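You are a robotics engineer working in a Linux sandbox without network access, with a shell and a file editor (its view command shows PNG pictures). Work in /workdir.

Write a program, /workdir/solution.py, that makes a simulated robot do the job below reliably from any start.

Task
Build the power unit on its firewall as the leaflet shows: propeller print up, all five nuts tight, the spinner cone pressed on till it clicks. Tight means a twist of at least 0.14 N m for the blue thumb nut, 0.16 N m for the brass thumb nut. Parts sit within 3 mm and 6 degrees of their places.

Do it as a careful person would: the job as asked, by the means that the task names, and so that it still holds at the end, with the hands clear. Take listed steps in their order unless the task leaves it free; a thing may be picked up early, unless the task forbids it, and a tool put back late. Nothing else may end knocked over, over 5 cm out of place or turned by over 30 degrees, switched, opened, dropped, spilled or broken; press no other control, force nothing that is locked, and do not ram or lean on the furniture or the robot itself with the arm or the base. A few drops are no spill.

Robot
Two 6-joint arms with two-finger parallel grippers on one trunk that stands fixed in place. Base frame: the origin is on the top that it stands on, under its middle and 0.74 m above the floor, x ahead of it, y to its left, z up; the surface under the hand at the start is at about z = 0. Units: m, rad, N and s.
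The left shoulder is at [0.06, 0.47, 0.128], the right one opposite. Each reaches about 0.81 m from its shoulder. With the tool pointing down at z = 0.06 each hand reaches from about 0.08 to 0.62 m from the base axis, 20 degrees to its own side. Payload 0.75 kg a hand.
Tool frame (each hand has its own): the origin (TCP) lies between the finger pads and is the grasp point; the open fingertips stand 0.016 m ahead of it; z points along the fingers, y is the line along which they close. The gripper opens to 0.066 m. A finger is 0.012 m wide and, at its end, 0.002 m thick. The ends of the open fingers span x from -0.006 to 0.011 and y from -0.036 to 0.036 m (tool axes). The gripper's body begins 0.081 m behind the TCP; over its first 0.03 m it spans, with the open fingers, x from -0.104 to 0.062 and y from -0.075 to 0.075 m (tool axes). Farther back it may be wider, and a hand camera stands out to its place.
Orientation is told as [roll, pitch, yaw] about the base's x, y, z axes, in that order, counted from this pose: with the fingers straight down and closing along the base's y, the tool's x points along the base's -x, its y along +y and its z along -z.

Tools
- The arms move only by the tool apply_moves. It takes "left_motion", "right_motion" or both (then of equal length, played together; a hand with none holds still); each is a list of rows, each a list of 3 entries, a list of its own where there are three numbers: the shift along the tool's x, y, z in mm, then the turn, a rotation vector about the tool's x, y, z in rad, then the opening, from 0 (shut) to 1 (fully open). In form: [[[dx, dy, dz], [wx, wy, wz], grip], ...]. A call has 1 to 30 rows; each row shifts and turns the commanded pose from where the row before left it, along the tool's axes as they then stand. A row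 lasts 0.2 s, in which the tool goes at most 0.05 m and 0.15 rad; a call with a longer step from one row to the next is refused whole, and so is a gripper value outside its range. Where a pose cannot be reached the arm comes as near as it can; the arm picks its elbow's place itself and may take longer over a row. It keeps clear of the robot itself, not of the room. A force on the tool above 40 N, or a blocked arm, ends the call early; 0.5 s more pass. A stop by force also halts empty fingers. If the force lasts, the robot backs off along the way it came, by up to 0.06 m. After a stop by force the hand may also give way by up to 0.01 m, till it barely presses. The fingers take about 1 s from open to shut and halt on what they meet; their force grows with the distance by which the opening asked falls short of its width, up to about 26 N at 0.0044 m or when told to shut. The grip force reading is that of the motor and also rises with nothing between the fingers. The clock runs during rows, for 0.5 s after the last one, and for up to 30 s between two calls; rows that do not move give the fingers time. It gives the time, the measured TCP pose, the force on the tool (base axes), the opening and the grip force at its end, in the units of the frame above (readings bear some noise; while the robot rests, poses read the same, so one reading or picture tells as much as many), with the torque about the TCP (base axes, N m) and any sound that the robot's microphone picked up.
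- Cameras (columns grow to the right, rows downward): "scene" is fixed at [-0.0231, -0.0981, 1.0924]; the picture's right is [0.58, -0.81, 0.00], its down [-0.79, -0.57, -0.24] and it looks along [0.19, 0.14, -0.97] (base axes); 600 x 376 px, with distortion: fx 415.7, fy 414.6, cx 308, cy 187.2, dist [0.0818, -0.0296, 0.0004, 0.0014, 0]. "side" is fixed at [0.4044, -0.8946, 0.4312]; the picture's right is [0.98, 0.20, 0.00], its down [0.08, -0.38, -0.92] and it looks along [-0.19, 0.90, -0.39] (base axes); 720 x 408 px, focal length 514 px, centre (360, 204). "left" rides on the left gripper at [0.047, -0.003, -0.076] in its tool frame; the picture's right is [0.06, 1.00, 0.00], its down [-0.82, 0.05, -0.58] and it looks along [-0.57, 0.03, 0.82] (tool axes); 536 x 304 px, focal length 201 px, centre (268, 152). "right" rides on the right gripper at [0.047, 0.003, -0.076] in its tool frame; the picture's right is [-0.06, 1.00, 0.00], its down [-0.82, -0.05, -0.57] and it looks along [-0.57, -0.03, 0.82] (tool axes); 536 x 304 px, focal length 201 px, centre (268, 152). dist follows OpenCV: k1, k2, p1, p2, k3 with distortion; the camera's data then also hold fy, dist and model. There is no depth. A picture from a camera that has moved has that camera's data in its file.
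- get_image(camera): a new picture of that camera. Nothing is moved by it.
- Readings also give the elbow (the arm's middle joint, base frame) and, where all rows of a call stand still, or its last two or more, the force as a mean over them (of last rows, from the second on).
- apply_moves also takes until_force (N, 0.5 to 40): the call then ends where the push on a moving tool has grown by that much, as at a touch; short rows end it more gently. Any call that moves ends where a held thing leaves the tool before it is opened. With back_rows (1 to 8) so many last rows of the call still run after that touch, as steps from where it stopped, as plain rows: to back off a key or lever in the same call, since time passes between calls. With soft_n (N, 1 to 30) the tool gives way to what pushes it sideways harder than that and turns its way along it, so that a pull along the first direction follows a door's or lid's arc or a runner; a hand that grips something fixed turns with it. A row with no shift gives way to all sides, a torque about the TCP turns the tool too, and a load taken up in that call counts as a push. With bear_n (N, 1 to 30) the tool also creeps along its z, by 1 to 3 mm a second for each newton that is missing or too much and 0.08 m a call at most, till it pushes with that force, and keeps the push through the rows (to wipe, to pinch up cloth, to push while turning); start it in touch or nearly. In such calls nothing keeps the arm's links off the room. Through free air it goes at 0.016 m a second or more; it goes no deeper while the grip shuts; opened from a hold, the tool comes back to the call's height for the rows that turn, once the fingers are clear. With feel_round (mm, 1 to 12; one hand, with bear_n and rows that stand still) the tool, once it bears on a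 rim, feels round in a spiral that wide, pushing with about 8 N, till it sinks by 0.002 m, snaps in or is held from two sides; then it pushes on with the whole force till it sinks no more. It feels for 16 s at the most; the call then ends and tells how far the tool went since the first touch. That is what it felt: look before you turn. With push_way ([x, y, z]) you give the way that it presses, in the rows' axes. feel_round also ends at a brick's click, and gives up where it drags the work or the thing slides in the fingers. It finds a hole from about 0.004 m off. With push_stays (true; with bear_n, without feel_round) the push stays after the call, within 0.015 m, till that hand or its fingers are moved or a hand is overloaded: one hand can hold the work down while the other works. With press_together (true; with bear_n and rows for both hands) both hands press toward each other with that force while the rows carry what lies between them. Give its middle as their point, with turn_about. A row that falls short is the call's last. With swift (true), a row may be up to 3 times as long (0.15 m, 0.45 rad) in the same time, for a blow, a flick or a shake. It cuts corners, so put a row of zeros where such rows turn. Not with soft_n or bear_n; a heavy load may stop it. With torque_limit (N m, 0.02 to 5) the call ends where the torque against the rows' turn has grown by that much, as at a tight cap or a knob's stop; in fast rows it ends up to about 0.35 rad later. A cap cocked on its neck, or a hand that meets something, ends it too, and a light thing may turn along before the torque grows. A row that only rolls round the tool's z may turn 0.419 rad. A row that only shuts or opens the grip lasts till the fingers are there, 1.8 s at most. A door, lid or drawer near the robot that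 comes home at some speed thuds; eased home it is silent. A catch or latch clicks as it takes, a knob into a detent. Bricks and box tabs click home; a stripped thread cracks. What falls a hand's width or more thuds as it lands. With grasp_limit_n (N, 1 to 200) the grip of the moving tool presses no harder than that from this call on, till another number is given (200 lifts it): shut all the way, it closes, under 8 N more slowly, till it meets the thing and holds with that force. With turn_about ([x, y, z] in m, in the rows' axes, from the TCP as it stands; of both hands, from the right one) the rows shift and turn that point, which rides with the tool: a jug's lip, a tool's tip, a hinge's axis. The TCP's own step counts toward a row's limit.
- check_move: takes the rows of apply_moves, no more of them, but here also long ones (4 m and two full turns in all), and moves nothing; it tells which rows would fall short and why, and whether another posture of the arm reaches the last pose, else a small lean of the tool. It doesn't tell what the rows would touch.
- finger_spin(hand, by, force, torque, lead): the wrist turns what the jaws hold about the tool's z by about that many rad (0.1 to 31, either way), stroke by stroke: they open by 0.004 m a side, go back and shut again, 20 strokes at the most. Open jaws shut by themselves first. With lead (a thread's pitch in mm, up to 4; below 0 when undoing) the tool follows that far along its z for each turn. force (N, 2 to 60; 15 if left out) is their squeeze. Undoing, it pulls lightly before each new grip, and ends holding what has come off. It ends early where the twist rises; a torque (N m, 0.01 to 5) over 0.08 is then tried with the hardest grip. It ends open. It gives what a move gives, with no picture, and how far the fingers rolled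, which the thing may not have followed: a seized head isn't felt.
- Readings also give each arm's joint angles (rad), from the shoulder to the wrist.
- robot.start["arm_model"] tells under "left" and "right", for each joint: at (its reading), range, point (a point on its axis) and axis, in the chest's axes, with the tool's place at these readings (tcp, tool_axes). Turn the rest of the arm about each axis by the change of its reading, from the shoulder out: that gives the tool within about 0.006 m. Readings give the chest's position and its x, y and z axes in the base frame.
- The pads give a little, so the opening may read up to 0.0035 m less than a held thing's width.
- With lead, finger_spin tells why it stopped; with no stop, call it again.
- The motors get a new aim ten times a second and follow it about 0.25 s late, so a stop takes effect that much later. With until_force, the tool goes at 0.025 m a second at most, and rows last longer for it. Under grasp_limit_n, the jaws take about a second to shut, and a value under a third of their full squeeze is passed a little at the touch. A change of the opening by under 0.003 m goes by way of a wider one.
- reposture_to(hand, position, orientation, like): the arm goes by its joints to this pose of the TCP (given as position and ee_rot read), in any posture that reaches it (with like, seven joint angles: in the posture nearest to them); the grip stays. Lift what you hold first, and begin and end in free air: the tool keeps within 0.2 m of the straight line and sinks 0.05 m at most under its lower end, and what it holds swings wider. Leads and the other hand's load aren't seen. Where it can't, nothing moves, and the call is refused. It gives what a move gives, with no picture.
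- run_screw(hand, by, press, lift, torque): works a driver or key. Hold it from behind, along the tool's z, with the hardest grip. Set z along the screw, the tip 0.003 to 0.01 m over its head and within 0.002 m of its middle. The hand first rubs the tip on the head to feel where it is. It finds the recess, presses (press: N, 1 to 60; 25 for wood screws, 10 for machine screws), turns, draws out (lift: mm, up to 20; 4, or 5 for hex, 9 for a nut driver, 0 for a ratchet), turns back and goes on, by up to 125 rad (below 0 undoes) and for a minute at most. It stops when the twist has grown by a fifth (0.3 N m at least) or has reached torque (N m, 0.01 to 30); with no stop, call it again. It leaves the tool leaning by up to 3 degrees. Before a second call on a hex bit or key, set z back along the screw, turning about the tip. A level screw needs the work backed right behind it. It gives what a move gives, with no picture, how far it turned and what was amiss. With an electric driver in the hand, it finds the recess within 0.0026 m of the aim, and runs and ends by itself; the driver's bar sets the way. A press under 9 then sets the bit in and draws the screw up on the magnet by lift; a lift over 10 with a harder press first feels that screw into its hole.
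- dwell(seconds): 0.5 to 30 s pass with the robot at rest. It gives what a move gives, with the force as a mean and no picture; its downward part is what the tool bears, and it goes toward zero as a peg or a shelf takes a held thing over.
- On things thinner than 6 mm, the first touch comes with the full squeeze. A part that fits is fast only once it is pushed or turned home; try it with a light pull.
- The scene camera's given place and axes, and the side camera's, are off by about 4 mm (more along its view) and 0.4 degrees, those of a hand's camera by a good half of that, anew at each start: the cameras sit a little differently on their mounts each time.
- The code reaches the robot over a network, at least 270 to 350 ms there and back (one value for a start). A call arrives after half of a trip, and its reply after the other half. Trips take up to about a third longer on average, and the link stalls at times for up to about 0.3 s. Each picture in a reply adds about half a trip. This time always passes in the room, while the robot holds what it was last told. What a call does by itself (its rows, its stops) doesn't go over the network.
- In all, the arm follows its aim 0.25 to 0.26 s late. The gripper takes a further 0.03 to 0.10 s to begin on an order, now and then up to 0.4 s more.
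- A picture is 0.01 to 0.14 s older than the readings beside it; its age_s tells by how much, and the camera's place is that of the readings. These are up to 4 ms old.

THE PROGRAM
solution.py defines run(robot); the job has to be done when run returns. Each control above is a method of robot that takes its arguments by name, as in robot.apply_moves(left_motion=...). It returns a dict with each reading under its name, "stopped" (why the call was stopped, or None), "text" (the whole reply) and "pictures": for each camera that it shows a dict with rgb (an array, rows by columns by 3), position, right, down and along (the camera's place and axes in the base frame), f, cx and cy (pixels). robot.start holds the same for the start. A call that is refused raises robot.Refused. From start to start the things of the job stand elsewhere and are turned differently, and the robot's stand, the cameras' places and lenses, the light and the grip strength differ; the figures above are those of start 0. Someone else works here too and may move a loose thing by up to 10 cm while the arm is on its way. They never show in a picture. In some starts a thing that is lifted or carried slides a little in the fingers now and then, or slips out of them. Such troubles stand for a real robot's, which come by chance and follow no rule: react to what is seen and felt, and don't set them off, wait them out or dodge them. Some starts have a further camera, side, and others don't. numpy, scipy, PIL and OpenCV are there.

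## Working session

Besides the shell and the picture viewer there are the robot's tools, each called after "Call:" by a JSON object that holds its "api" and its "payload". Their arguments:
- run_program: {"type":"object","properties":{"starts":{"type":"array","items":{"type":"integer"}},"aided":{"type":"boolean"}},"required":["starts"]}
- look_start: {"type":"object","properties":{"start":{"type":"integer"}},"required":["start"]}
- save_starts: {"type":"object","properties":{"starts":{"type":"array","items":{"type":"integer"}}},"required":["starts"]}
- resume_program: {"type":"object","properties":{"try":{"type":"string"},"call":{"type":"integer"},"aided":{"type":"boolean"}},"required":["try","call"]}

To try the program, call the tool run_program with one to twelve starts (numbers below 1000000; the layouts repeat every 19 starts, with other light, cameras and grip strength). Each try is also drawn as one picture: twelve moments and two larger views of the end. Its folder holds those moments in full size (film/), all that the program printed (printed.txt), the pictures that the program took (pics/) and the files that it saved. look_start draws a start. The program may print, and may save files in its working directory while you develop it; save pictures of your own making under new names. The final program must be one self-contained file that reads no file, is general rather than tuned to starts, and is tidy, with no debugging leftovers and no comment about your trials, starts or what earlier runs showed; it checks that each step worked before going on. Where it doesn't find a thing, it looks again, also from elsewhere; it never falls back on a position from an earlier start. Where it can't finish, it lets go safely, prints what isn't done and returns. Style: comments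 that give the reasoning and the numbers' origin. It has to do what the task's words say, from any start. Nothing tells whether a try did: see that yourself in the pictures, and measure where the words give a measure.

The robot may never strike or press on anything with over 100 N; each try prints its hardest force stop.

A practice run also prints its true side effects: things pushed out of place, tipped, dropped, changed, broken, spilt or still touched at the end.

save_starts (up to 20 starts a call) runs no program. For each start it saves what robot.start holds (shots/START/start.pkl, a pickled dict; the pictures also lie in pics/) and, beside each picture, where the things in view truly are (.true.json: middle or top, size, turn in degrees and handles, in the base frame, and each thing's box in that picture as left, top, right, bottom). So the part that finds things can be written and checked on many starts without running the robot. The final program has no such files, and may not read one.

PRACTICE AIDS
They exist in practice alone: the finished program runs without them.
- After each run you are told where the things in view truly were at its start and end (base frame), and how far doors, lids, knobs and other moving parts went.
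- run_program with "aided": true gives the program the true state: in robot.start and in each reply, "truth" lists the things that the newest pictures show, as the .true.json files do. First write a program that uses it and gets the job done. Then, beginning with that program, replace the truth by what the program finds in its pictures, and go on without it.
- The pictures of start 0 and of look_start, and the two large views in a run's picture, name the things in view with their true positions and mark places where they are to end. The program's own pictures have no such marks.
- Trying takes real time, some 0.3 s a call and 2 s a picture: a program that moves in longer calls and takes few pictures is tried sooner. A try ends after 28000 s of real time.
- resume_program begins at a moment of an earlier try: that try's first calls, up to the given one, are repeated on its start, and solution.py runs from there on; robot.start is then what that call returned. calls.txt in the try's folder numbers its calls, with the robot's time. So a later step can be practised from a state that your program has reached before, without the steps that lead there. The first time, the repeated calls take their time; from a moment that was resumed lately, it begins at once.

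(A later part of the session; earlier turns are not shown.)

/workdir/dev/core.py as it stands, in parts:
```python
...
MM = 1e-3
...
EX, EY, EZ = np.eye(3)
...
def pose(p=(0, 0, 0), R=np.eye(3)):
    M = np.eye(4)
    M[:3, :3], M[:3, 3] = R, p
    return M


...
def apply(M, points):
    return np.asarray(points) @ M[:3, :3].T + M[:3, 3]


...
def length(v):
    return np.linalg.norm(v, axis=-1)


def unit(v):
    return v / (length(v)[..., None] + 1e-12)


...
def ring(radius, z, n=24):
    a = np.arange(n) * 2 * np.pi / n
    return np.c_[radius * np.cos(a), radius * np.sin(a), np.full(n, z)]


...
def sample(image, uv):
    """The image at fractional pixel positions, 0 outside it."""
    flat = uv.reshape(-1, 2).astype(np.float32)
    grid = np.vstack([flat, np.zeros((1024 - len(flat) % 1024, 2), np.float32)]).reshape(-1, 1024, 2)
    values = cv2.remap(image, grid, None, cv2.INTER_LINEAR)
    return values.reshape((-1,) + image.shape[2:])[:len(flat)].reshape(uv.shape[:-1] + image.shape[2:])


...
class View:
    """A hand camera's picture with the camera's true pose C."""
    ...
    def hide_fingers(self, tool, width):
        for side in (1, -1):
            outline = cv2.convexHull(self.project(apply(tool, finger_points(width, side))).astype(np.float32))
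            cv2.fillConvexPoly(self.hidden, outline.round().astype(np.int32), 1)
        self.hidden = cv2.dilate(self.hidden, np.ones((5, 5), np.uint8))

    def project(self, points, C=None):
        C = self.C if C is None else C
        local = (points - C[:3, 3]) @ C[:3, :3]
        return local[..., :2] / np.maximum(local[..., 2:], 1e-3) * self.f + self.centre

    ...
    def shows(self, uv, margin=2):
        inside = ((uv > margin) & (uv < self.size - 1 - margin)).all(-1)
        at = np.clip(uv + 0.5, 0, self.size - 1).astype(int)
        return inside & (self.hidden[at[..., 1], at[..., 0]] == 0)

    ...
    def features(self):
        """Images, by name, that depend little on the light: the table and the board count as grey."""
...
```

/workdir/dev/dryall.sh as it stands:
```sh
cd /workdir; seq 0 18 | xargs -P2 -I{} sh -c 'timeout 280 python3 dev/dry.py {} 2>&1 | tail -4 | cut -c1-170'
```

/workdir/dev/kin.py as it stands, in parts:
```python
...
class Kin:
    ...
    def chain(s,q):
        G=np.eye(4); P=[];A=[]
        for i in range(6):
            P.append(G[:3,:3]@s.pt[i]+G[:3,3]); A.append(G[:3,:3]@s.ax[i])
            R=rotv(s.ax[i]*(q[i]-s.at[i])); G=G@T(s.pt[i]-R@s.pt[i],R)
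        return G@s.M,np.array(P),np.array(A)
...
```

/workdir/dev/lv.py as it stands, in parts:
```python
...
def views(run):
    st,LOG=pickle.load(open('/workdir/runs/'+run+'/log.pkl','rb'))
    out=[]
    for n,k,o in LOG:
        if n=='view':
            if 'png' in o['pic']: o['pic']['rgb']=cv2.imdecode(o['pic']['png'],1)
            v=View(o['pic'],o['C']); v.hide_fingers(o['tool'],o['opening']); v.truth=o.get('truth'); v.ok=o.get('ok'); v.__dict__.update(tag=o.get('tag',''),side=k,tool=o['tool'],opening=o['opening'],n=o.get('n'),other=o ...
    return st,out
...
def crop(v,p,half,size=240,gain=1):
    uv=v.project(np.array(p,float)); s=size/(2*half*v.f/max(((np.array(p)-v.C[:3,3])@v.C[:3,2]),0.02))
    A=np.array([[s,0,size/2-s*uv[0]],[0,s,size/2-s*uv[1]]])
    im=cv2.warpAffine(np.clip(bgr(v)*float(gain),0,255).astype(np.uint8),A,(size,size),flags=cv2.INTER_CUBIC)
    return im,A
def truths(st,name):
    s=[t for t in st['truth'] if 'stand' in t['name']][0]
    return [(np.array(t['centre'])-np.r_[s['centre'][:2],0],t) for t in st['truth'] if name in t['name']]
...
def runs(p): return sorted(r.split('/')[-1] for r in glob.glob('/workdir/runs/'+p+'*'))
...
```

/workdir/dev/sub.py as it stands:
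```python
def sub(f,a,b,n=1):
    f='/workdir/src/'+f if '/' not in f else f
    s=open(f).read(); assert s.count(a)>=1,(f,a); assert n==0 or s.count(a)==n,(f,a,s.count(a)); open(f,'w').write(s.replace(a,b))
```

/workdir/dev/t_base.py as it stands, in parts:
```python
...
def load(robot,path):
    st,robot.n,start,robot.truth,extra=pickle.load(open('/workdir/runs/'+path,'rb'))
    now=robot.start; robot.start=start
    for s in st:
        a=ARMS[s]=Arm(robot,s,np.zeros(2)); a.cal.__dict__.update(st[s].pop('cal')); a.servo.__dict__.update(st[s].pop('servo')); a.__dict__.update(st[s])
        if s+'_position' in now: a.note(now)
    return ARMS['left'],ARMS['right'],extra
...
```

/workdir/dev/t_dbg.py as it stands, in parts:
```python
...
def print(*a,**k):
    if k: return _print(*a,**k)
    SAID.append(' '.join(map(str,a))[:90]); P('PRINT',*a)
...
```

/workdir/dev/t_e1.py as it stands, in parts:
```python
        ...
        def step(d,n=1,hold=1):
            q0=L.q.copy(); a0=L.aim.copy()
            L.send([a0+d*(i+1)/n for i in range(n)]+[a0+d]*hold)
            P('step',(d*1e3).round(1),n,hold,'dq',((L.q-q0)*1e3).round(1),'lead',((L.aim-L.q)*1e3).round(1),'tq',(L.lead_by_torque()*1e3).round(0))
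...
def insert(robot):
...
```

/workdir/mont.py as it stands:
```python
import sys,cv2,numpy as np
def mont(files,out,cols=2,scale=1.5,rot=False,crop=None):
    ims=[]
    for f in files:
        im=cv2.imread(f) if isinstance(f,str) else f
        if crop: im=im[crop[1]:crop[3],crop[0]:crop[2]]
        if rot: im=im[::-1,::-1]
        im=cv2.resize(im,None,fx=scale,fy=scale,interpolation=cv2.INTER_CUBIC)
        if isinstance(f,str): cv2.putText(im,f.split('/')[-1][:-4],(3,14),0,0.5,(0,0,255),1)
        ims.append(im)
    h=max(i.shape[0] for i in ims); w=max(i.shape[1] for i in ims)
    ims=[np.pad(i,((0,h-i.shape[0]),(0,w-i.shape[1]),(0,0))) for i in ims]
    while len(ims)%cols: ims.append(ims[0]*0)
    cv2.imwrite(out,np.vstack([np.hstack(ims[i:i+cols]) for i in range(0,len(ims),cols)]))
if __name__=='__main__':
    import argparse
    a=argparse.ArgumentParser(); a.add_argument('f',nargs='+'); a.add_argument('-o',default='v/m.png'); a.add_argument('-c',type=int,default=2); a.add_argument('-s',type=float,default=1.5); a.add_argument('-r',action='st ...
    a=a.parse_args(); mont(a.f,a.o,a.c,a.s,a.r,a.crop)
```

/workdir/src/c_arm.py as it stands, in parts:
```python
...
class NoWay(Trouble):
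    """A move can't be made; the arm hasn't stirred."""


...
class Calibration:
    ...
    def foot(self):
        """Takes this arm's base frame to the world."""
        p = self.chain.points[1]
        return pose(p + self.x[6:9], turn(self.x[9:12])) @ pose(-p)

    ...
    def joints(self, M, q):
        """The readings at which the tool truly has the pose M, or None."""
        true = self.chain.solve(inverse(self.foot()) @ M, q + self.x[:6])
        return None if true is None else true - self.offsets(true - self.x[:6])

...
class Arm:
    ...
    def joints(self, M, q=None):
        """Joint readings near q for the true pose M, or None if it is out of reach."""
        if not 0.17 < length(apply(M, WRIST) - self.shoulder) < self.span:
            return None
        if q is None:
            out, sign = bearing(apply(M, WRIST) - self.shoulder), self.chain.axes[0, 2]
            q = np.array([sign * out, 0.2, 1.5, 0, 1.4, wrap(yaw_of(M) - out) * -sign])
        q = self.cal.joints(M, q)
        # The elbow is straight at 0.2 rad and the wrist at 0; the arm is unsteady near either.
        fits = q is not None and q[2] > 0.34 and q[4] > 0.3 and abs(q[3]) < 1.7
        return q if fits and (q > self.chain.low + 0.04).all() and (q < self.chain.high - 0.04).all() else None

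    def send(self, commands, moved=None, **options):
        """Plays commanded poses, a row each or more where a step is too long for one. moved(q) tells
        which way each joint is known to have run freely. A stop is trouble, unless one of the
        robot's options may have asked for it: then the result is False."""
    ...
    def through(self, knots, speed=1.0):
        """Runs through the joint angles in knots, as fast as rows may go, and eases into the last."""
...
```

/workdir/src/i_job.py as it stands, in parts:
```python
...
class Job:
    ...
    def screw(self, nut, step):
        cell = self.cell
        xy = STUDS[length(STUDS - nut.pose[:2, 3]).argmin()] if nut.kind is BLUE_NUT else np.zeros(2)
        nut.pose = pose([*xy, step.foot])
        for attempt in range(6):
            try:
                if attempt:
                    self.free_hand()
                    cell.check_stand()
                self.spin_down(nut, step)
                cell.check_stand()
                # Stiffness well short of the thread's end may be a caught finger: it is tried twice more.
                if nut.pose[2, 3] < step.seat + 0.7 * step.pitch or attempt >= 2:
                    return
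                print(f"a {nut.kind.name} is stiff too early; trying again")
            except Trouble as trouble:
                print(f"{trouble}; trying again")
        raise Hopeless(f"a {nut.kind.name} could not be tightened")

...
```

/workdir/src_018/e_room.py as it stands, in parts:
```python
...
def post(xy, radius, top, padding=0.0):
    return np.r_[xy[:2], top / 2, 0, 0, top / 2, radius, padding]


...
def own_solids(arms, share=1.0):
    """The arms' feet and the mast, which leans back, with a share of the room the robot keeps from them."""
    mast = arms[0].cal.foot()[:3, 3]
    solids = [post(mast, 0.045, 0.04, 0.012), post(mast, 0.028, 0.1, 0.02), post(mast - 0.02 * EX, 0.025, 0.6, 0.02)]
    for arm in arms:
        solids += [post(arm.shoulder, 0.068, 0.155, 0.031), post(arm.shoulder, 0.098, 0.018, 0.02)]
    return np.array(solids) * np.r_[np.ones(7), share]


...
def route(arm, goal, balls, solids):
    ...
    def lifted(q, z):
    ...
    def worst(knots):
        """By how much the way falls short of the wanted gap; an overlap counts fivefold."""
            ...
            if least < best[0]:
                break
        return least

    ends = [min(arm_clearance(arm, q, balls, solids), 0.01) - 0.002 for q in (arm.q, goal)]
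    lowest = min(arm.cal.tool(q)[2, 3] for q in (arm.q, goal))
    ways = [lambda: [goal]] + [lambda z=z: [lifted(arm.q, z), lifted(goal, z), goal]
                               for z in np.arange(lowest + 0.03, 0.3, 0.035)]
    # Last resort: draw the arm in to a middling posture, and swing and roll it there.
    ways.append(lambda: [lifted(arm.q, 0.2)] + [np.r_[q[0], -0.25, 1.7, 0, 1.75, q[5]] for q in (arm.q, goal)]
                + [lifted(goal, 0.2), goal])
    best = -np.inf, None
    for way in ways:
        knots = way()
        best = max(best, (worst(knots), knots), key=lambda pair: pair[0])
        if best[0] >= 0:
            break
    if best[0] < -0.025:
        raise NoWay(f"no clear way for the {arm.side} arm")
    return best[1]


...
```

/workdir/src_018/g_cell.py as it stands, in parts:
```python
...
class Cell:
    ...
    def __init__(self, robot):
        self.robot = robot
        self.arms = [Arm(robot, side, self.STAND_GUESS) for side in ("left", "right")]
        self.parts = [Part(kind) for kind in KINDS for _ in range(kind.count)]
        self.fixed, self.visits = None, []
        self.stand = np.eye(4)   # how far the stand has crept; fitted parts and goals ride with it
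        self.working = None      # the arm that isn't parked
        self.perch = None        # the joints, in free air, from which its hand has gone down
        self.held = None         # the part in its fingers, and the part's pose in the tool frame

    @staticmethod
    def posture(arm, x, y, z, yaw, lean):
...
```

```bash
cd /workdir && cp -r src src_020 && cat dev/sub.py && python3 - <<'E'
import sys; sys.path.insert(0,'dev')
from sub import sub
sub('e_room.py','''    # Last resort: draw the arm in to a middling posture, and swing and roll it there.
    ways.append(lambda: [lifted(arm.q, 0.2)] + [np.r_[q[0], -0.25, 1.7, 0, 1.75, q[5]] for q in (arm.q, goal)]
                + [lifted(goal, 0.2), goal])
    best = -np.inf, None
    for way in ways:
        knots = way()
        best = max(best, (worst(knots), knots), key=lambda pair: pair[0])
        if best[0] >= 0:
            break
''','''    # Failing those, the arm draws in to a middling posture, and swings and rolls there.
    ways.append(lambda: [lifted(arm.q, 0.2)] + [np.r_[q[0], -0.25, 1.7, 0, 1.75, q[5]] for q in (arm.q, goal)]
                + [lifted(goal, 0.2), goal])
    # The last resort is a detour by some posture between the ends, drawn at random.
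    draws = (arm.q + goal) / 2 + np.random.default_rng(0).normal(size=(60, 6)) * [0.3, 0.3, 0.3, 0.4, 0.3, 0.6]
    detours = [lambda q=q: [lifted(arm.q, 0.17), q, lifted(goal, 0.17), goal] for q in draws if arm.steady(q)]
    best = -np.inf, None
    for way in ways + detours:
        if best[0] >= (0 if way in ways else -0.005):
            break
        knots = way()
        best = max(best, (worst(knots), knots), key=lambda pair: pair[0])
''')
sub('c_arm.py','''        q = self.cal.joints(M, q)
        # The elbow is straight at 0.2 rad and the wrist at 0; the arm is unsteady near either.
        fits = q is not None and q[2] > 0.34 and q[4] > 0.3 and abs(q[3]) < 1.7
        return q if fits and (q > self.chain.low + 0.04).all() and (q < self.chain.high - 0.04).all() else None
''','''        q = self.cal.joints(M, q)
        return q if q is not None and self.steady(q) else None

    def steady(self, q):
        """The elbow is straight at 0.2 rad and the wrist at 0; the arm is unsteady near either."""
        in_range = (q > self.chain.low + 0.04).all() and (q < self.chain.high - 0.04).all()
        return in_range and q[2] > 0.34 and q[4] > 0.3 and abs(q[3]) < 1.7
''')
sub('e_room.py','''    """The arms' feet and the mast, which leans back, with a share of the room the robot keeps from them."""
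    mast = arms[0].cal.foot()[:3, 3]
    solids = [post(mast, 0.045, 0.04, 0.012), post(mast, 0.028, 0.1, 0.02), post(mast - 0.02 * EX, 0.025, 0.6, 0.02)]
''','''    """The arms' feet and the mast, with a share of the room that the robot keeps from them. The mast
    leans back by 16 degrees, so all that lies behind it counts as part of it."""
    mast = arms[0].cal.foot()[:3, 3]
    behind = post(mast - 0.22 * EX, 0.025, 0.7, 0.02) + np.r_[0, 0, 0, 0.2, 0, 0, 0, 0]
    solids = [post(mast, 0.045, 0.04, 0.012), post(mast, 0.028, 0.1, 0.02), behind]
''')
sub('c_arm.py','''    """A move can't be made; the arm hasn't stirred."""''','''    """A move can't be made; the arm is where it was before."""''')
sub('g_cell.py','''        self.perch = None
        arm.through(knots)
        self.perch = q
''','''        self.perch, way = None, np.array([arm.q] + knots)
        try:
            arm.through(knots)
        except Trouble as trouble:
            if arm.reply["stopped"]:
                raise
            # The robot has fallen short to keep clear of itself. Only the way back is known to be open.
            leg = (length(way[:-1] - arm.q) + length(way[1:] - arm.q) - length(way[1:] - way[:-1])).argmin()
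            arm.through(way[leg::-1])
            raise NoWay(trouble) from None
        self.perch = q
''')
sub('i_job.py','''        nut.pose = pose([*xy, step.foot])
        for attempt in range(6):''','''        nut.pose, stiff = pose([*xy, step.foot]), 0
        for attempt in range(8):''')
sub('i_job.py','''                if nut.pose[2, 3] < step.seat + 0.7 * step.pitch or attempt >= 2:
                    return
''','''                stiff += 1
                if nut.pose[2, 3] < step.seat + 0.7 * step.pitch or stiff > 2:
                    return
''')
E
python3 dev/mk.py && timeout 200 python3 dev/m2.py | sed -n '/----/,$p'
```

```text
def sub(f,a,b,n=1):
    f='/workdir/src/'+f if '/' not in f else f
    s=open(f).read(); assert s.count(a)>=1,(f,a); assert n==0 or s.count(a)==n,(f,a,s.count(a)); open(f,'w').write(s.replace(a,b))
----
ends [np.float64(16.870979355243332), np.float64(15.348997350399886)]
[[ 1.26  0.13  1.95  0.93  1.6  -2.14]
 [ 0.71  0.44  1.02 -0.18  1.54 -1.85]
 [ 1.56  0.84  0.64 -0.73  1.98 -1.19]
 [ 1.56  0.83  0.78 -0.7   1.88 -1.1 ]] 0.5552923679351807
[(17, 33), (22, 33), (27, 33), (32, 33), (37, 33), (42, 33), (47, 33), (48, 33), (48, 33), (45, 60), (39, 60), (36, 60), (39, 60), (15, 60), (60, 60), (60, 60), (60, 60), (60, 60), (60, 60), (51, 60), (27, 60), (26, 60), (59, 60), (46, 15), (46, 15), (46, 15), (46, 15), (44, 15), (38, 15), (33, 15), (27, 15), (22, 15)]
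ends [np.float64(16.87097935524336), np.float64(17.99946729422615)]
[[ 1.26  0.13  1.95  0.93  1.6  -2.14]
 [ 0.71  0.44  1.02 -0.18  1.54 -1.85]
 [ 1.56  0.84  0.64 -0.73  1.98 -1.19]
 [ 1.56  0.83  0.78 -0.7   1.88 -1.1 ]] 0.6393957138061523
[(17, 36), (22, 36), (27, 36), (32, 36), (37, 36), (42, 36), (47, 36), (51, 36), (51, 36), (44, 60), (38, 60), (34, 60), (37, 60), (12, 60), (60, 60), (60, 60), (60, 60), (60, 60), (60, 60), (50, 60), (24, 60), (20, 60), (53, 60), (50, 19), (50, 19), (50, 19), (45, 19), (40, 19), (35, 19), (29, 19), (24, 19), (18, 19)]
ends [np.float64(16.870979355243332), np.float64(11.370109785632971)]
[[ 1.26  0.13  1.95  0.93  1.6  -2.14]
 [ 0.71  0.44  1.02 -0.18  1.54 -1.85]
 [ 1.56  0.84  0.64 -0.73  1.98 -1.19]
 [ 1.56  0.83  0.78 -0.7   1.88 -1.1 ]] 0.876258373260498
[(17, 31), (22, 31), (27, 30), (32, 30), (37, 30), (42, 30), (46, 31), (46, 31), (46, 31), (45, 60), (40, 60), (38, 60), (42, 60), (18, 60), (60, 60), (60, 60), (60, 60), (60, 60), (60, 60), (53, 60), (29, 60), (31, 60), (60, 60), (42, 11), (42, 11), (42, 11), (42, 11), (42, 11), (42, 11), (37, 11), (31, 11), (26, 11)]
```

```bash
cd /workdir && python3 - <<'E'
import pickle,glob
for L in range(19):
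    st=pickle.load(open('shots/%d/start.pkl'%L,'rb'))
    import json
    seen={}
    for f in glob.glob('shots/%d/pics/*.true.json'%L):
        for it in json.load(open(f)): seen[it['name']+str(it['centre'])]=it
    print(L,[(it['name'].split()[-1],it['tilt'],it['yaw'],it['centre'][2]) for it in seen.values() if any(w in it['name'] for w in('wooden prop','backplate','washer','brass','electric'))])
E
timeout 560 bash dev/dryall.sh
```

```text
The power unit is built.
1 time 1418 calls 621 pics 114 cpu 37 ['space 319', 'motor 392', 'blue  1005', 'backp 1054', 'prope 1152', 'washe 1198', 'brass 1360', 'cone 1413']
The power unit is built.
0 time 1448 calls 629 pics 117 cpu 42 ['space 321', 'motor 379', 'blue  1060', 'backp 1106', 'prope 1150', 'washe 1188', 'brass 1356', 'cone 1444']
The power unit is built.
3 time 1341 calls 603 pics 110 cpu 24 ['space 313', 'motor 385', 'blue  1004', 'backp 1047', 'prope 1090', 'washe 1129', 'brass 1282', 'cone 1336']
The power unit is built.
2 time 1368 calls 610 pics 113 cpu 32 ['space 310', 'motor 372', 'blue  993', 'backp 1036', 'prope 1079', 'washe 1118', 'brass 1272', 'cone 1363']
The power unit is built.
4 time 1424 calls 626 pics 117 cpu 26 ['space 311', 'motor 372', 'blue  1087', 'backp 1131', 'prope 1174', 'washe 1213', 'brass 1378', 'cone 1420']
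The power unit is built.
5 time 1445 calls 635 pics 121 cpu 26 ['space 406', 'motor 464', 'blue  1069', 'backp 1110', 'prope 1154', 'washe 1195', 'brass 1353', 'cone 1441']
The power unit is built.
7 time 1392 calls 614 pics 113 cpu 26 ['space 310', 'motor 365', 'blue  988', 'backp 1038', 'prope 1132', 'washe 1178', 'brass 1340', 'cone 1387']
The power unit is built.
6 time 1415 calls 615 pics 116 cpu 29 ['space 319', 'motor 414', 'blue  1074', 'backp 1117', 'prope 1161', 'washe 1200', 'brass 1369', 'cone 1411']
The power unit is built.
8 time 1342 calls 598 pics 109 cpu 32 ['space 329', 'motor 392', 'blue  1003', 'backp 1046', 'prope 1090', 'washe 1129', 'brass 1283', 'cone 1337']
The power unit is built.
9 time 1419 calls 626 pics 120 cpu 41 ['space 314', 'motor 391', 'blue  1054', 'backp 1096', 'prope 1139', 'washe 1180', 'brass 1334', 'cone 1415']
The power unit is built.
10 time 1439 calls 620 pics 116 cpu 40 ['space 332', 'motor 372', 'blue  1032', 'backp 1075', 'prope 1119', 'washe 1159', 'brass 1327', 'cone 1434']
The power unit is built.
11 time 1348 calls 593 pics 108 cpu 37 ['space 318', 'motor 367', 'blue  999', 'backp 1042', 'prope 1086', 'washe 1127', 'brass 1292', 'cone 1343']
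The power unit is built.
13 time 1527 calls 660 pics 128 cpu 37 ['space 318', 'motor 362', 'blue  1040', 'backp 1080', 'prope 1209', 'washe 1254', 'brass 1421', 'cone 1523']
The power unit is built.
12 time 1498 calls 643 pics 121 cpu 46 ['space 326', 'motor 386', 'blue  1166', 'backp 1207', 'prope 1251', 'washe 1292', 'brass 1447', 'cone 1493']
The power unit is built.
14 time 1321 calls 592 pics 109 cpu 27 ['space 309', 'motor 363', 'blue  984', 'backp 1029', 'prope 1073', 'washe 1113', 'brass 1269', 'cone 1317']
The power unit is built.
15 time 1452 calls 633 pics 120 cpu 30 ['space 365', 'motor 406', 'blue  1013', 'backp 1052', 'prope 1142', 'washe 1192', 'brass 1357', 'cone 1448']
The power unit is built.
16 time 1368 calls 609 pics 113 cpu 23 ['space 311', 'motor 373', 'blue  998', 'backp 1041', 'prope 1085', 'washe 1124', 'brass 1278', 'cone 1364']
The power unit is built.
17 time 1335 calls 594 pics 109 cpu 22 ['space 316', 'motor 389', 'blue  999', 'backp 1041', 'prope 1084', 'washe 1123', 'brass 1276', 'cone 1330']
The power unit is built.
18 time 1353 calls 601 pics 112 cpu 21 ['space 314', 'motor 357', 'blue  1013', 'backp 1054', 'prope 1098', 'washe 1139', 'brass 1303', 'cone 1349']Traceback (most recent call last):
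  File "<stdin>", line 7, in <module>
TypeError: string indices must be integers, not 'str'
```

```bash
cd /workdir && cat > dev/m3.py <<'E'
from lv import *
import json
for L in range(19):
    seen={}
    for f in glob.glob('shots/%d/pics/*.true.json'%L):
        j=json.load(open(f))
        for it in (j if isinstance(j,list) else j.get('things',j)): seen[it['name']+str(it['centre'])]=it
    print(L,[(it['name'].split()[-1],it['tilt'],it['yaw'],it['centre'][2]) for it in seen.values() if any(w in it['name'] for w in('wooden prop','backplate','washer','brass','electric'))])
# propeller close-ups from the aided runs, one per layout
ims={}
for r in runs('020')+runs('018')+runs('015'):
    L=int(r.split('start')[1])%19
    if L in ims: continue
    st,V=views(r)
    p=truths(st,'wooden')
    if not p: continue
    p=p[0][0]
    c=[v for v in V if v.shows(v.project(p+ring(0.05,0,8))).all() and length(v.C[:3,3]-p)<0.3 and (p-v.C[:3,3])@v.C[:3,2]>0.1 and any(length(q-p)<0.003 for q,t in seen_(st,v))] if 0 else [v for v in V if v.truth and any(length(q-p)<0.003 for q,t in globals()['__builtins__'].__dict__.get('x',[]) or __import__('lv').seen(st,v,'wooden'))]
    c=[v for v in c if (p-v.C[:3,3])@v.C[:3,2]>0.05 and v.shows(v.project(p+ring(0.01,0,8))).all()]
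    if not c: continue
    v=min(c,key=lambda v:length(v.C[:3,3]-p)*(2+unit(p-v.C[:3,3])[2]))
    im,_=crop(v,p,0.13,240,1.1); cv2.putText(im,str(L),(4,16),0,0.6,(0,0,255),2); ims[L]=im
ks=sorted(ims); print(ks)
I=[ims[k] for k in ks]+[np.zeros((240,240,3),np.uint8)]*(20-len(ks))
cv2.imwrite('v/props.png',np.vstack([np.hstack(I[i:i+5]) for i in range(0,20,5)]))
E
timeout 550 python3 dev/m3.py
```

```text
0 [('motor', 0, -168.0, 0.051), ('backplate', 0, -90.0, 0.024), ('propeller', 0, -84.0, 0.028), ('washer', 0, -90.0, 0.024), ('nut', 0, 14.0, 0.018)]
1 [('motor', 0, 163.0, 0.051), ('backplate', 0, -90.0, 0.024), ('propeller', 0, -84.0, 0.028), ('washer', 0, -90.0, 0.024), ('nut', 0, -74.0, 0.018)]
2 [('motor', 0, -132.0, 0.051), ('backplate', 0, -90.0, 0.024), ('propeller', 0, -84.0, 0.028), ('washer', 0, -90.0, 0.024), ('nut', 0, 29.0, 0.018)]
3 [('motor', 0, 11.0, 0.051), ('backplate', 0, -90.0, 0.024), ('propeller', 0, -84.0, 0.028), ('washer', 0, -90.0, 0.024), ('nut', 0, 96.0, 0.018)]
4 [('motor', 0, -44.0, 0.051), ('backplate', 0, -90.0, 0.024), ('propeller', 0, -84.0, 0.028), ('washer', 0, -90.0, 0.024), ('nut', 0, 12.0, 0.018)]
5 [('motor', 0, 133.0, 0.051), ('backplate', 0, -90.0, 0.024), ('propeller', 0, -84.0, 0.028), ('washer', 0, -90.0, 0.024), ('nut', 0, -31.0, 0.018)]
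6 [('motor', 9, -71.0, 0.047), ('backplate', 0, -90.0, 0.024), ('propeller', 0, -84.0, 0.028), ('washer', 0, -90.0, 0.024), ('nut', 0, 124.0, 0.018)]
7 [('motor', 0, -68.0, 0.051), ('backplate', 0, -90.0, 0.024), ('propeller', 0, -84.0, 0.028), ('washer', 0, -90.0, 0.024), ('nut', 0, 15.0, 0.018)]
8 [('motor', 0, -74.0, 0.051), ('backplate', 0, -90.0, 0.024), ('propeller', 0, -84.0, 0.028), ('washer', 0, -90.0, 0.024), ('nut', 0, 99.0, 0.018)]
9 [('motor', 8, 124.0, 0.047), ('backplate', 0, -90.0, 0.024), ('propeller', 0, -84.0, 0.028), ('washer', 0, -90.0, 0.024), ('nut', 0, 80.0, 0.018)]
10 [('motor', 0, -83.0, 0.051), ('backplate', 0, -90.0, 0.024), ('propeller', 0, -84.0, 0.028), ('washer', 0, -90.0, 0.024), ('nut', 0, 137.0, 0.006)]
11 [('motor', 0, -20.0, 0.051), ('backplate', 0, -90.0, 0.024), ('propeller', 0, -84.0, 0.028), ('washer', 0, -90.0, 0.024), ('nut', 0, 78.0, 0.018)]
12 [('motor', 0, 144.0, 0.051), ('backplate', 0, -90.0, 0.024), ('propeller', 0, -84.0, 0.028), ('washer', 0, -90.0, 0.024), ('nut', 0, -141.0, 0.018)]
13 [('motor', 0, 37.0, 0.051), ('backplate', 0, -90.0, 0.024), ('propeller', 0, -84.0, 0.028), ('washer', 0, -90.0, 0.024), ('nut', 0, 129.0, 0.018)]
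14 [('motor', 0, -16.0, 0.051), ('backplate', 0, -90.0, 0.024), ('propeller', 0, -84.0, 0.028), ('washer', 0, -90.0, 0.024), ('nut', 0, 35.0, 0.018)]
15 [('motor', 0, 7.0, 0.051), ('backplate', 0, -90.0, 0.024), ('propeller', 0, -84.0, 0.028), ('washer', 0, -90.0, 0.024), ('nut', 0, -176.0, 0.018)]
16 [('motor', 0, 170.0, 0.051), ('backplate', 0, -90.0, 0.024), ('propeller', 0, -84.0, 0.028), ('washer', 0, -90.0, 0.024), ('nut', 0, 140.0, 0.018)]
17 [('motor', 0, 2.0, 0.051), ('backplate', 0, -90.0, 0.024), ('propeller', 0, -84.0, 0.028), ('washer', 0, -90.0, 0.024), ('nut', 0, 133.0, 0.018)]
18 [('motor', 0, 175.0, 0.051), ('backplate', 0, -90.0, 0.024), ('propeller', 0, -84.0, 0.028), ('washer', 0, -90.0, 0.024), ('nut', 0, 178.0, 0.018)]
[0, 1, 2, 3, 4, 5, 6, 7, 8, 9, 10, 11, 12, 13, 14, 15, 16, 17, 18]
```

View /workdir/v/props.png

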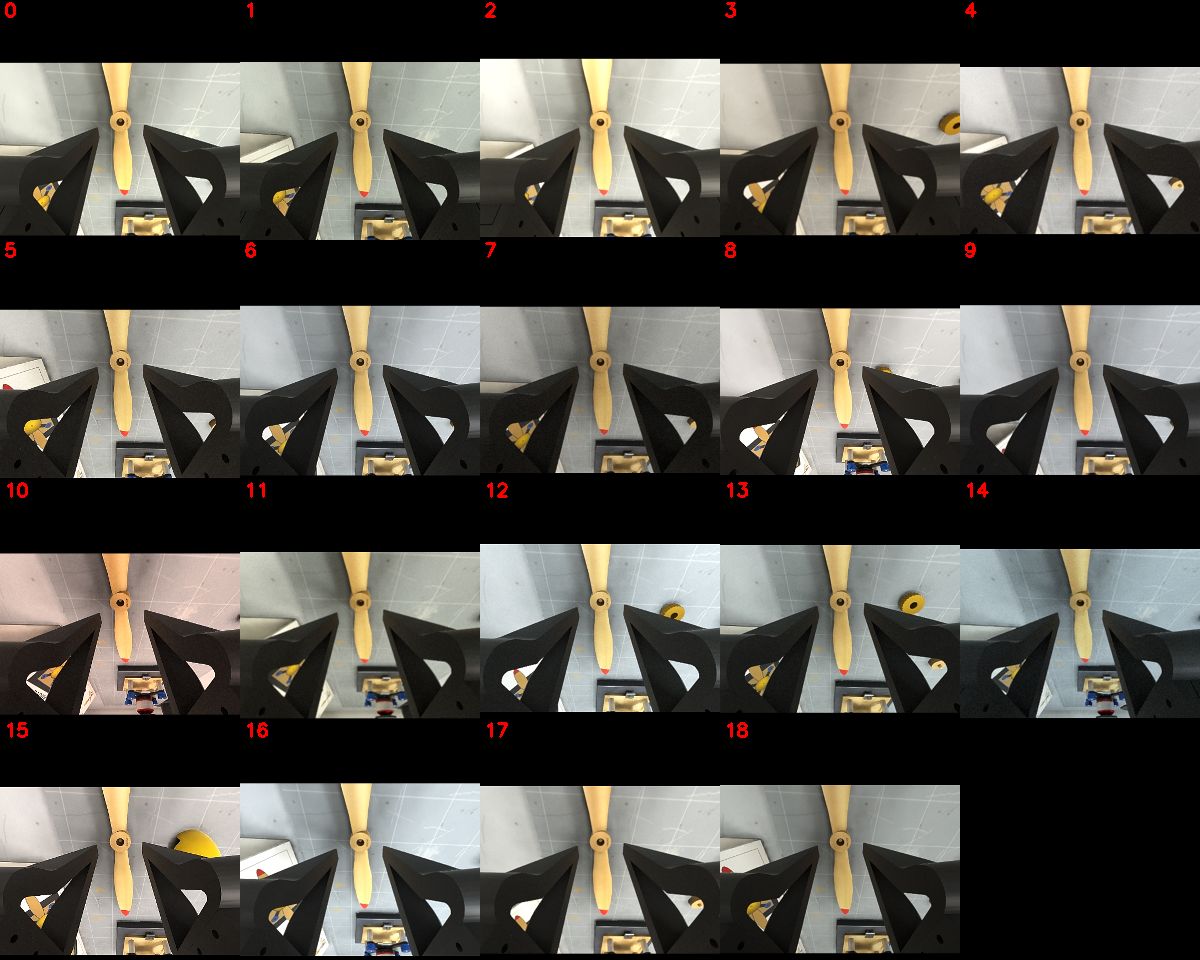

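```bash
cd /workdir && sed -i 's/crop(v,p,0.13,240,1.1)/crop(v,p+[0,0,0.005],0.018,200,1.1)/; s/np.zeros((240,240,3)/np.zeros((200,200,3)/' dev/m3.py && timeout 550 python3 dev/m3.py | tail -1
```

```text
[0, 1, 2, 3, 4, 5, 6, 7, 8, 9, 10, 11, 12, 13, 14, 15, 16, 17, 18]
```

View /workdir/v/props.png

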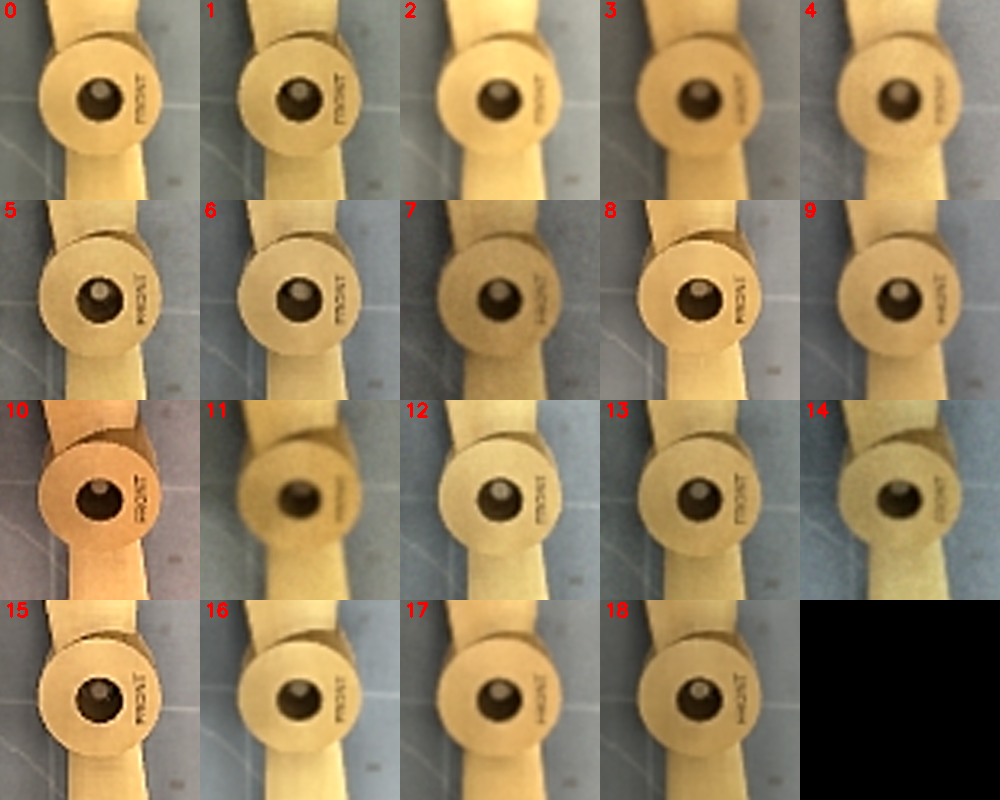

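```bash
cd /workdir && cat > dev/m4.py <<'E'
from lv import *
def marks(P,view):
    out=[]
    for side in (1,-1):
        x,y=np.meshgrid(np.arange(-4,4.1,0.5),np.arange(4.6,10.1,0.45))
        light=sample(view.features['light'],view.project(apply(P,MM*np.dstack([x,side*y,0*x+11])))).mean(1)
        out.append(light)
    return out
for r in runs('020')+runs('018')+runs('015'):
    st,L=pickle.load(open('runs/'+r+'/log.pkl','rb'))
    fs=[l[2] for l in L if l[0]=='fit' and l[2]['kind']=='propeller' and l[1]=='take']
    if not fs: continue
    V={}
    for n,k,o in L:
        if n=='view' and any(o['n'] in f['n'] for f in fs):
            o['pic']['rgb']=cv2.imdecode(o['pic']['png'],1); v=View(o['pic'],o['C']); v.hide_fingers(o['tool'],o['opening']); V[o['n']]=v
    for f in fs:
        v=V[f['n'][0]]; m=marks(f['pose'],v)
        d=[(np.minimum(a[:-6],a[6:])-a[3:-3]).max() for a in m]
        print(r[-8:],np.round(d,3),'dist %.0f'%(length(v.C[:3,3]-f['pose'][:3,3])/MM),(100*(m[np.argmax(d)]-m[np.argmax(d)].max())).round().astype(int),(100*(m[np.argmin(d)]-m[np.argmin(d)].max())).round().astype(int))
E
timeout 550 python3 dev/m4.py
```

```text
start115 [0.19 0.01] dist 140 [-12  -2  -2  -3 -11 -25 -24 -21 -15  -5  -2   0   0] [  0  -1  -3  -4  -4  -5  -5  -5  -5  -5  -4  -5 -13]
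start115 [0.27 0.03] dist 128 [ -2  -1  -1  -1  -2 -28 -29 -25 -18  -1  -1  -1   0] [-5 -7 -8 -8 -7 -6 -5 -4 -3 -3 -2  0  0]
start117 [0.11 0.  ] dist 133 [-12  -5  -4  -6 -10 -16 -20 -21 -17 -10  -4  -1   0] [-2 -2 -2 -2 -2 -2 -1 -1 -1  0  0 -1 -7]
start119 [0.22 0.  ] dist 132 [-14   0  -1  -1  -3 -14 -25 -25 -20  -9  -1  -1  -1] [ 0 -2 -3 -3 -3 -3 -3 -3 -3 -3 -1 -1 -7]
start120 [0.2 0. ] dist 132 [ -4  -2  -1  -1  -4 -25 -24 -20 -16  -4  -1   0   0] [ 0 -1 -2 -3 -3 -3 -3 -3 -3 -2 -1 -1 -7]
start121 [0.13 0.  ] dist 129 [ -7   0   0  -2  -7 -14 -18 -20 -17 -11  -4  -2  -1] [ 0  0 -1  0  0  0  0  0 -1 -1  0 -1 -7]
start121 [0.25 0.02] dist 120 [ -3   0  -1  -2 -10 -30 -31 -30 -18  -6  -4  -6  -5] [ -7  -9 -10 -10 -10  -9  -8  -7  -5  -3  -2  -1   0]
start123 [0.17 0.01] dist 131 [ -9  -1  -1  -2  -6 -13 -20 -23 -18  -9  -2   0   0] [ 0  0 -2 -3 -3 -3 -3 -3 -3 -2 -2 -2 -7]
start124 [0.18 0.  ] dist 126 [ -5  -1  -1  -1 -10 -28 -23 -29 -22 -11  -1  -1   0] [ 0 -2 -3 -4 -5 -5 -4 -4 -5 -5 -5 -5 -6]
start128 [0.13 0.  ] dist 132 [ -6   0   0  -3 -10 -18 -20 -18 -12  -7  -2   0   0] [ 0  0 -2 -2 -2 -2 -2 -2 -2 -2 -2 -2 -4]
start129 [0.22 0.01] dist 130 [-15  -1  -2  -2  -3 -21 -29 -24 -21  -9  -1  -1   0] [-1 -4 -5 -5 -5 -4 -4 -4 -4 -3 -2  0 -8]
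start129 [0.2  0.01] dist 128 [ -5  -4  -4  -6 -11 -21 -26 -24 -16  -2  -1  -1   0] [-7 -6 -7 -7 -7 -7 -5 -4 -3 -2 -1  0 -1]
start130 [0.16 0.  ] dist 133 [ -5  -1   0  -1  -4 -18 -22 -20 -14  -6  -2   0   0] [ 0 -1 -2 -4 -4 -5 -5 -5 -5 -5 -4 -4 -8]
start140 [0.24 0.02] dist 136 [-16  -3  -4  -3  -6 -14 -24 -29 -22 -13   0  -1   0] [ 0 -1 -3 -3 -3 -2 -1 -1 -1 -1  0  0 -4]
start140 [0.16 0.  ] dist 125 [ -2   0   0  -3 -12 -21 -24 -20 -14  -8  -4  -3  -2] [-6 -5 -5 -5 -5 -4 -3 -3 -2 -1 -1  0  0]
start100 [0.19 0.01] dist 135 [ -8  -4  -2  -3  -7 -25 -25 -22 -17  -6  -2  -1   0] [ 0 -1 -2 -3 -3 -4 -4 -3 -3 -3 -2 -3 -8]
start103 [0.22 0.01] dist 130 [-11  -1  -1   0  -1 -15 -24 -23 -19  -7  -1   0   0] [-1 -3 -4 -4 -4 -4 -3 -2 -2 -2 -1  0 -5]
start106 [0.15 0.01] dist 130 [ -5  -1   0  -2  -8 -16 -20 -16 -10  -5  -1   0   0] [-1  0 -1 -1 -2 -2 -2 -2 -1 -1 -2 -2 -5]
start107 [0.17 0.  ] dist 130 [ -5  -2  -1  -2  -7 -22 -23 -20 -15  -6  -2   0   0] [ 0 -1 -2 -3 -3 -3 -3 -3 -3 -3 -2 -2 -5]
start108 [0.14 0.  ] dist 129 [ -7  -2  -1  -1  -7 -22 -22 -20 -15  -8  -2  -1   0] [ 0 -1 -2 -2 -1 -1 -1 -2 -2 -2 -2 -2 -9]
start108 [ 0.18 -0.01] dist 132 [ -2   0   0  -2  -9 -18 -22 -19 -12  -4  -2  -2  -1] [-9 -7 -7 -6 -6 -5 -4 -3 -3 -2 -1  0  0]
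start112 [0.16 0.01] dist 130 [-13  -3  -2  -3  -7 -13 -19 -23 -19 -11  -4  -1   0] [-1 -1 -2 -3 -2 -2 -2 -1 -1 -1  0 -1 -7]
start113 [0.18 0.01] dist 130 [-12  -2  -2  -3  -7 -15 -21 -25 -19 -11  -2  -1   0] [-2 -3 -4 -4 -4 -3 -3 -2 -2 -1  0  0 -6]
_start95 [0.18 0.  ] dist 133 [ -8  -3  -1  -2  -7 -24 -24 -20 -16  -6  -3  -1   0] [ 0 -1 -2 -3 -3 -3 -3 -3 -3 -2 -2 -3 -9]
_start97 [0.12 0.01] dist 137 [-12  -3  -2  -3  -8 -16 -19 -18 -13  -7  -3  -1   0] [-3 -3 -3 -3 -3 -3 -3 -2 -1 -1  0 -1 -6]
_start98 [0.13 0.  ] dist 135 [-10   0   0  -2  -8 -15 -18 -21 -17 -10  -2  -1  -1] [ 0 -1 -2 -2 -3 -3 -3 -3 -3 -3 -2 -2 -7]
_start98 [0.21 0.  ] dist 135 [  0   0  -1  -2  -9 -22 -27 -25 -19  -6  -4  -3  -3] [-2 -1 -2 -2 -2 -2 -2 -2 -1 -1 -1  0  0]
_start98 [0.21 0.01] dist 134 [ -2  -2  -3  -6 -13 -21 -27 -25 -18  -4  -2   0   0] [-7 -6 -7 -7 -7 -6 -5 -4 -3 -3 -2 -1  0]
_start98 [-0.02 -0.  ] dist 134 [-2 -2 -1 -1 -1 -1 -1  0  0  0  0  0  0] [ 0 -1 -1 -2 -2 -3 -3 -4 -5 -5 -6 -7 -7]
_start98 [0.22 0.01] dist 136 [ -3   0   0  -1 -12 -25 -23 -19 -12  -1   0   0   0] [-3 -1 -2 -3 -2 -2 -2 -1 -1 -1  0  0  0]
_start98 [0.16 0.01] dist 135 [-10  -7  -7  -9 -24 -27 -24 -22 -11  -4  -2  -1   0] [-2  0 -1 -2 -2 -2 -1 -1 -1  0  0  0  0]
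_start98 [0.16 0.01] dist 135 [ -4  -1  -1  -4 -21 -23 -20 -18  -9  -3  -1  -1   0] [-2  0 -1 -2 -2 -2 -2 -1 -1 -1 -1 -1 -1]
_start98 [0.18 0.01] dist 133 [ -6  -2  -2  -3 -20 -26 -22 -20 -10  -4  -1  -1   0] [-2  0 -1 -2 -2 -2 -2 -2 -1 -1 -1  0  0]
_start98 [0.19 0.01] dist 136 [ -3  -3  -3  -6 -13 -21 -25 -22 -14  -3  -1   0   0] [-1  0 -1 -2 -2 -2 -1 -1 -1  0  0  0  0]
_start99 [0.11 0.01] dist 130 [ -7  -2   0  -2  -6 -14 -17 -16 -11  -6  -2  -1   0] [ 0  0 -1 -2 -2 -2 -1 -1 -2 -2 -3 -3 -9]
_start76 [0.13 0.  ] dist 132 [ -9  -1  -1  -2  -7 -14 -18 -19 -16  -9  -3  -1   0] [-1 -1 -1 -1 -1 -1 -1 -1 -1 -1  0  0 -6]
_start81 [0.19 0.01] dist 135 [-11  -3  -2  -3  -4 -15 -23 -23 -18 -10  -3  -1   0] [ 0 -1 -3 -3 -4 -4 -3 -3 -3 -2 -1 -1 -5]
_start86 [0.13 0.  ] dist 130 [ -5   0   0  -2  -6 -12 -18 -19 -14  -6  -1   0   0] [ 0  0 -1 -2 -2 -2 -2 -2 -2 -2 -1 -2 -4]
_start88 [0.12 0.01] dist 133 [ -9  -4  -2  -4  -8 -15 -18 -16 -11  -6  -2   0   0] [-1  0  0 -1 -1 -1 -1 -1  0  0  0 -2 -8]
_start90 [0.11 0.  ] dist 130 [ -7  -2  -1  -2  -6 -12 -16 -17 -13  -7  -2   0   0] [-1  0  0 -1 -1 -1 -1 -1 -1 -1 -1 -2 -6]
_start91 [0.22 0.01] dist 133 [ -9  -2  -1  -1   0 -23 -29 -23 -21  -8  -1  -1   0] [-1 -2 -3 -3 -2 -2 -2 -1 -1 -1  0  0 -8]
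_start91 [0.18 0.02] dist 136 [ -1   0   0  -3 -22 -23 -22 -22 -10  -4  -2  -1  -1] [-2 -2 -4 -5 -5 -4 -3 -2 -2 -2 -2 -1  0]
_start91 [0.25 0.01] dist 131 [ -5  -3  -3  -2 -11 -40 -27 -23 -15  -3  -2  -1   0] [-6 -7 -8 -7 -6 -5 -4 -3 -3 -3 -2  0  0]
_start92 [0.14 0.  ] dist 134 [-10   0   0  -2  -7 -14 -19 -21 -18 -11  -2  -1   0] [ 0  0 -1 -2 -2 -2 -2 -2 -2 -1  0  0 -4]
```

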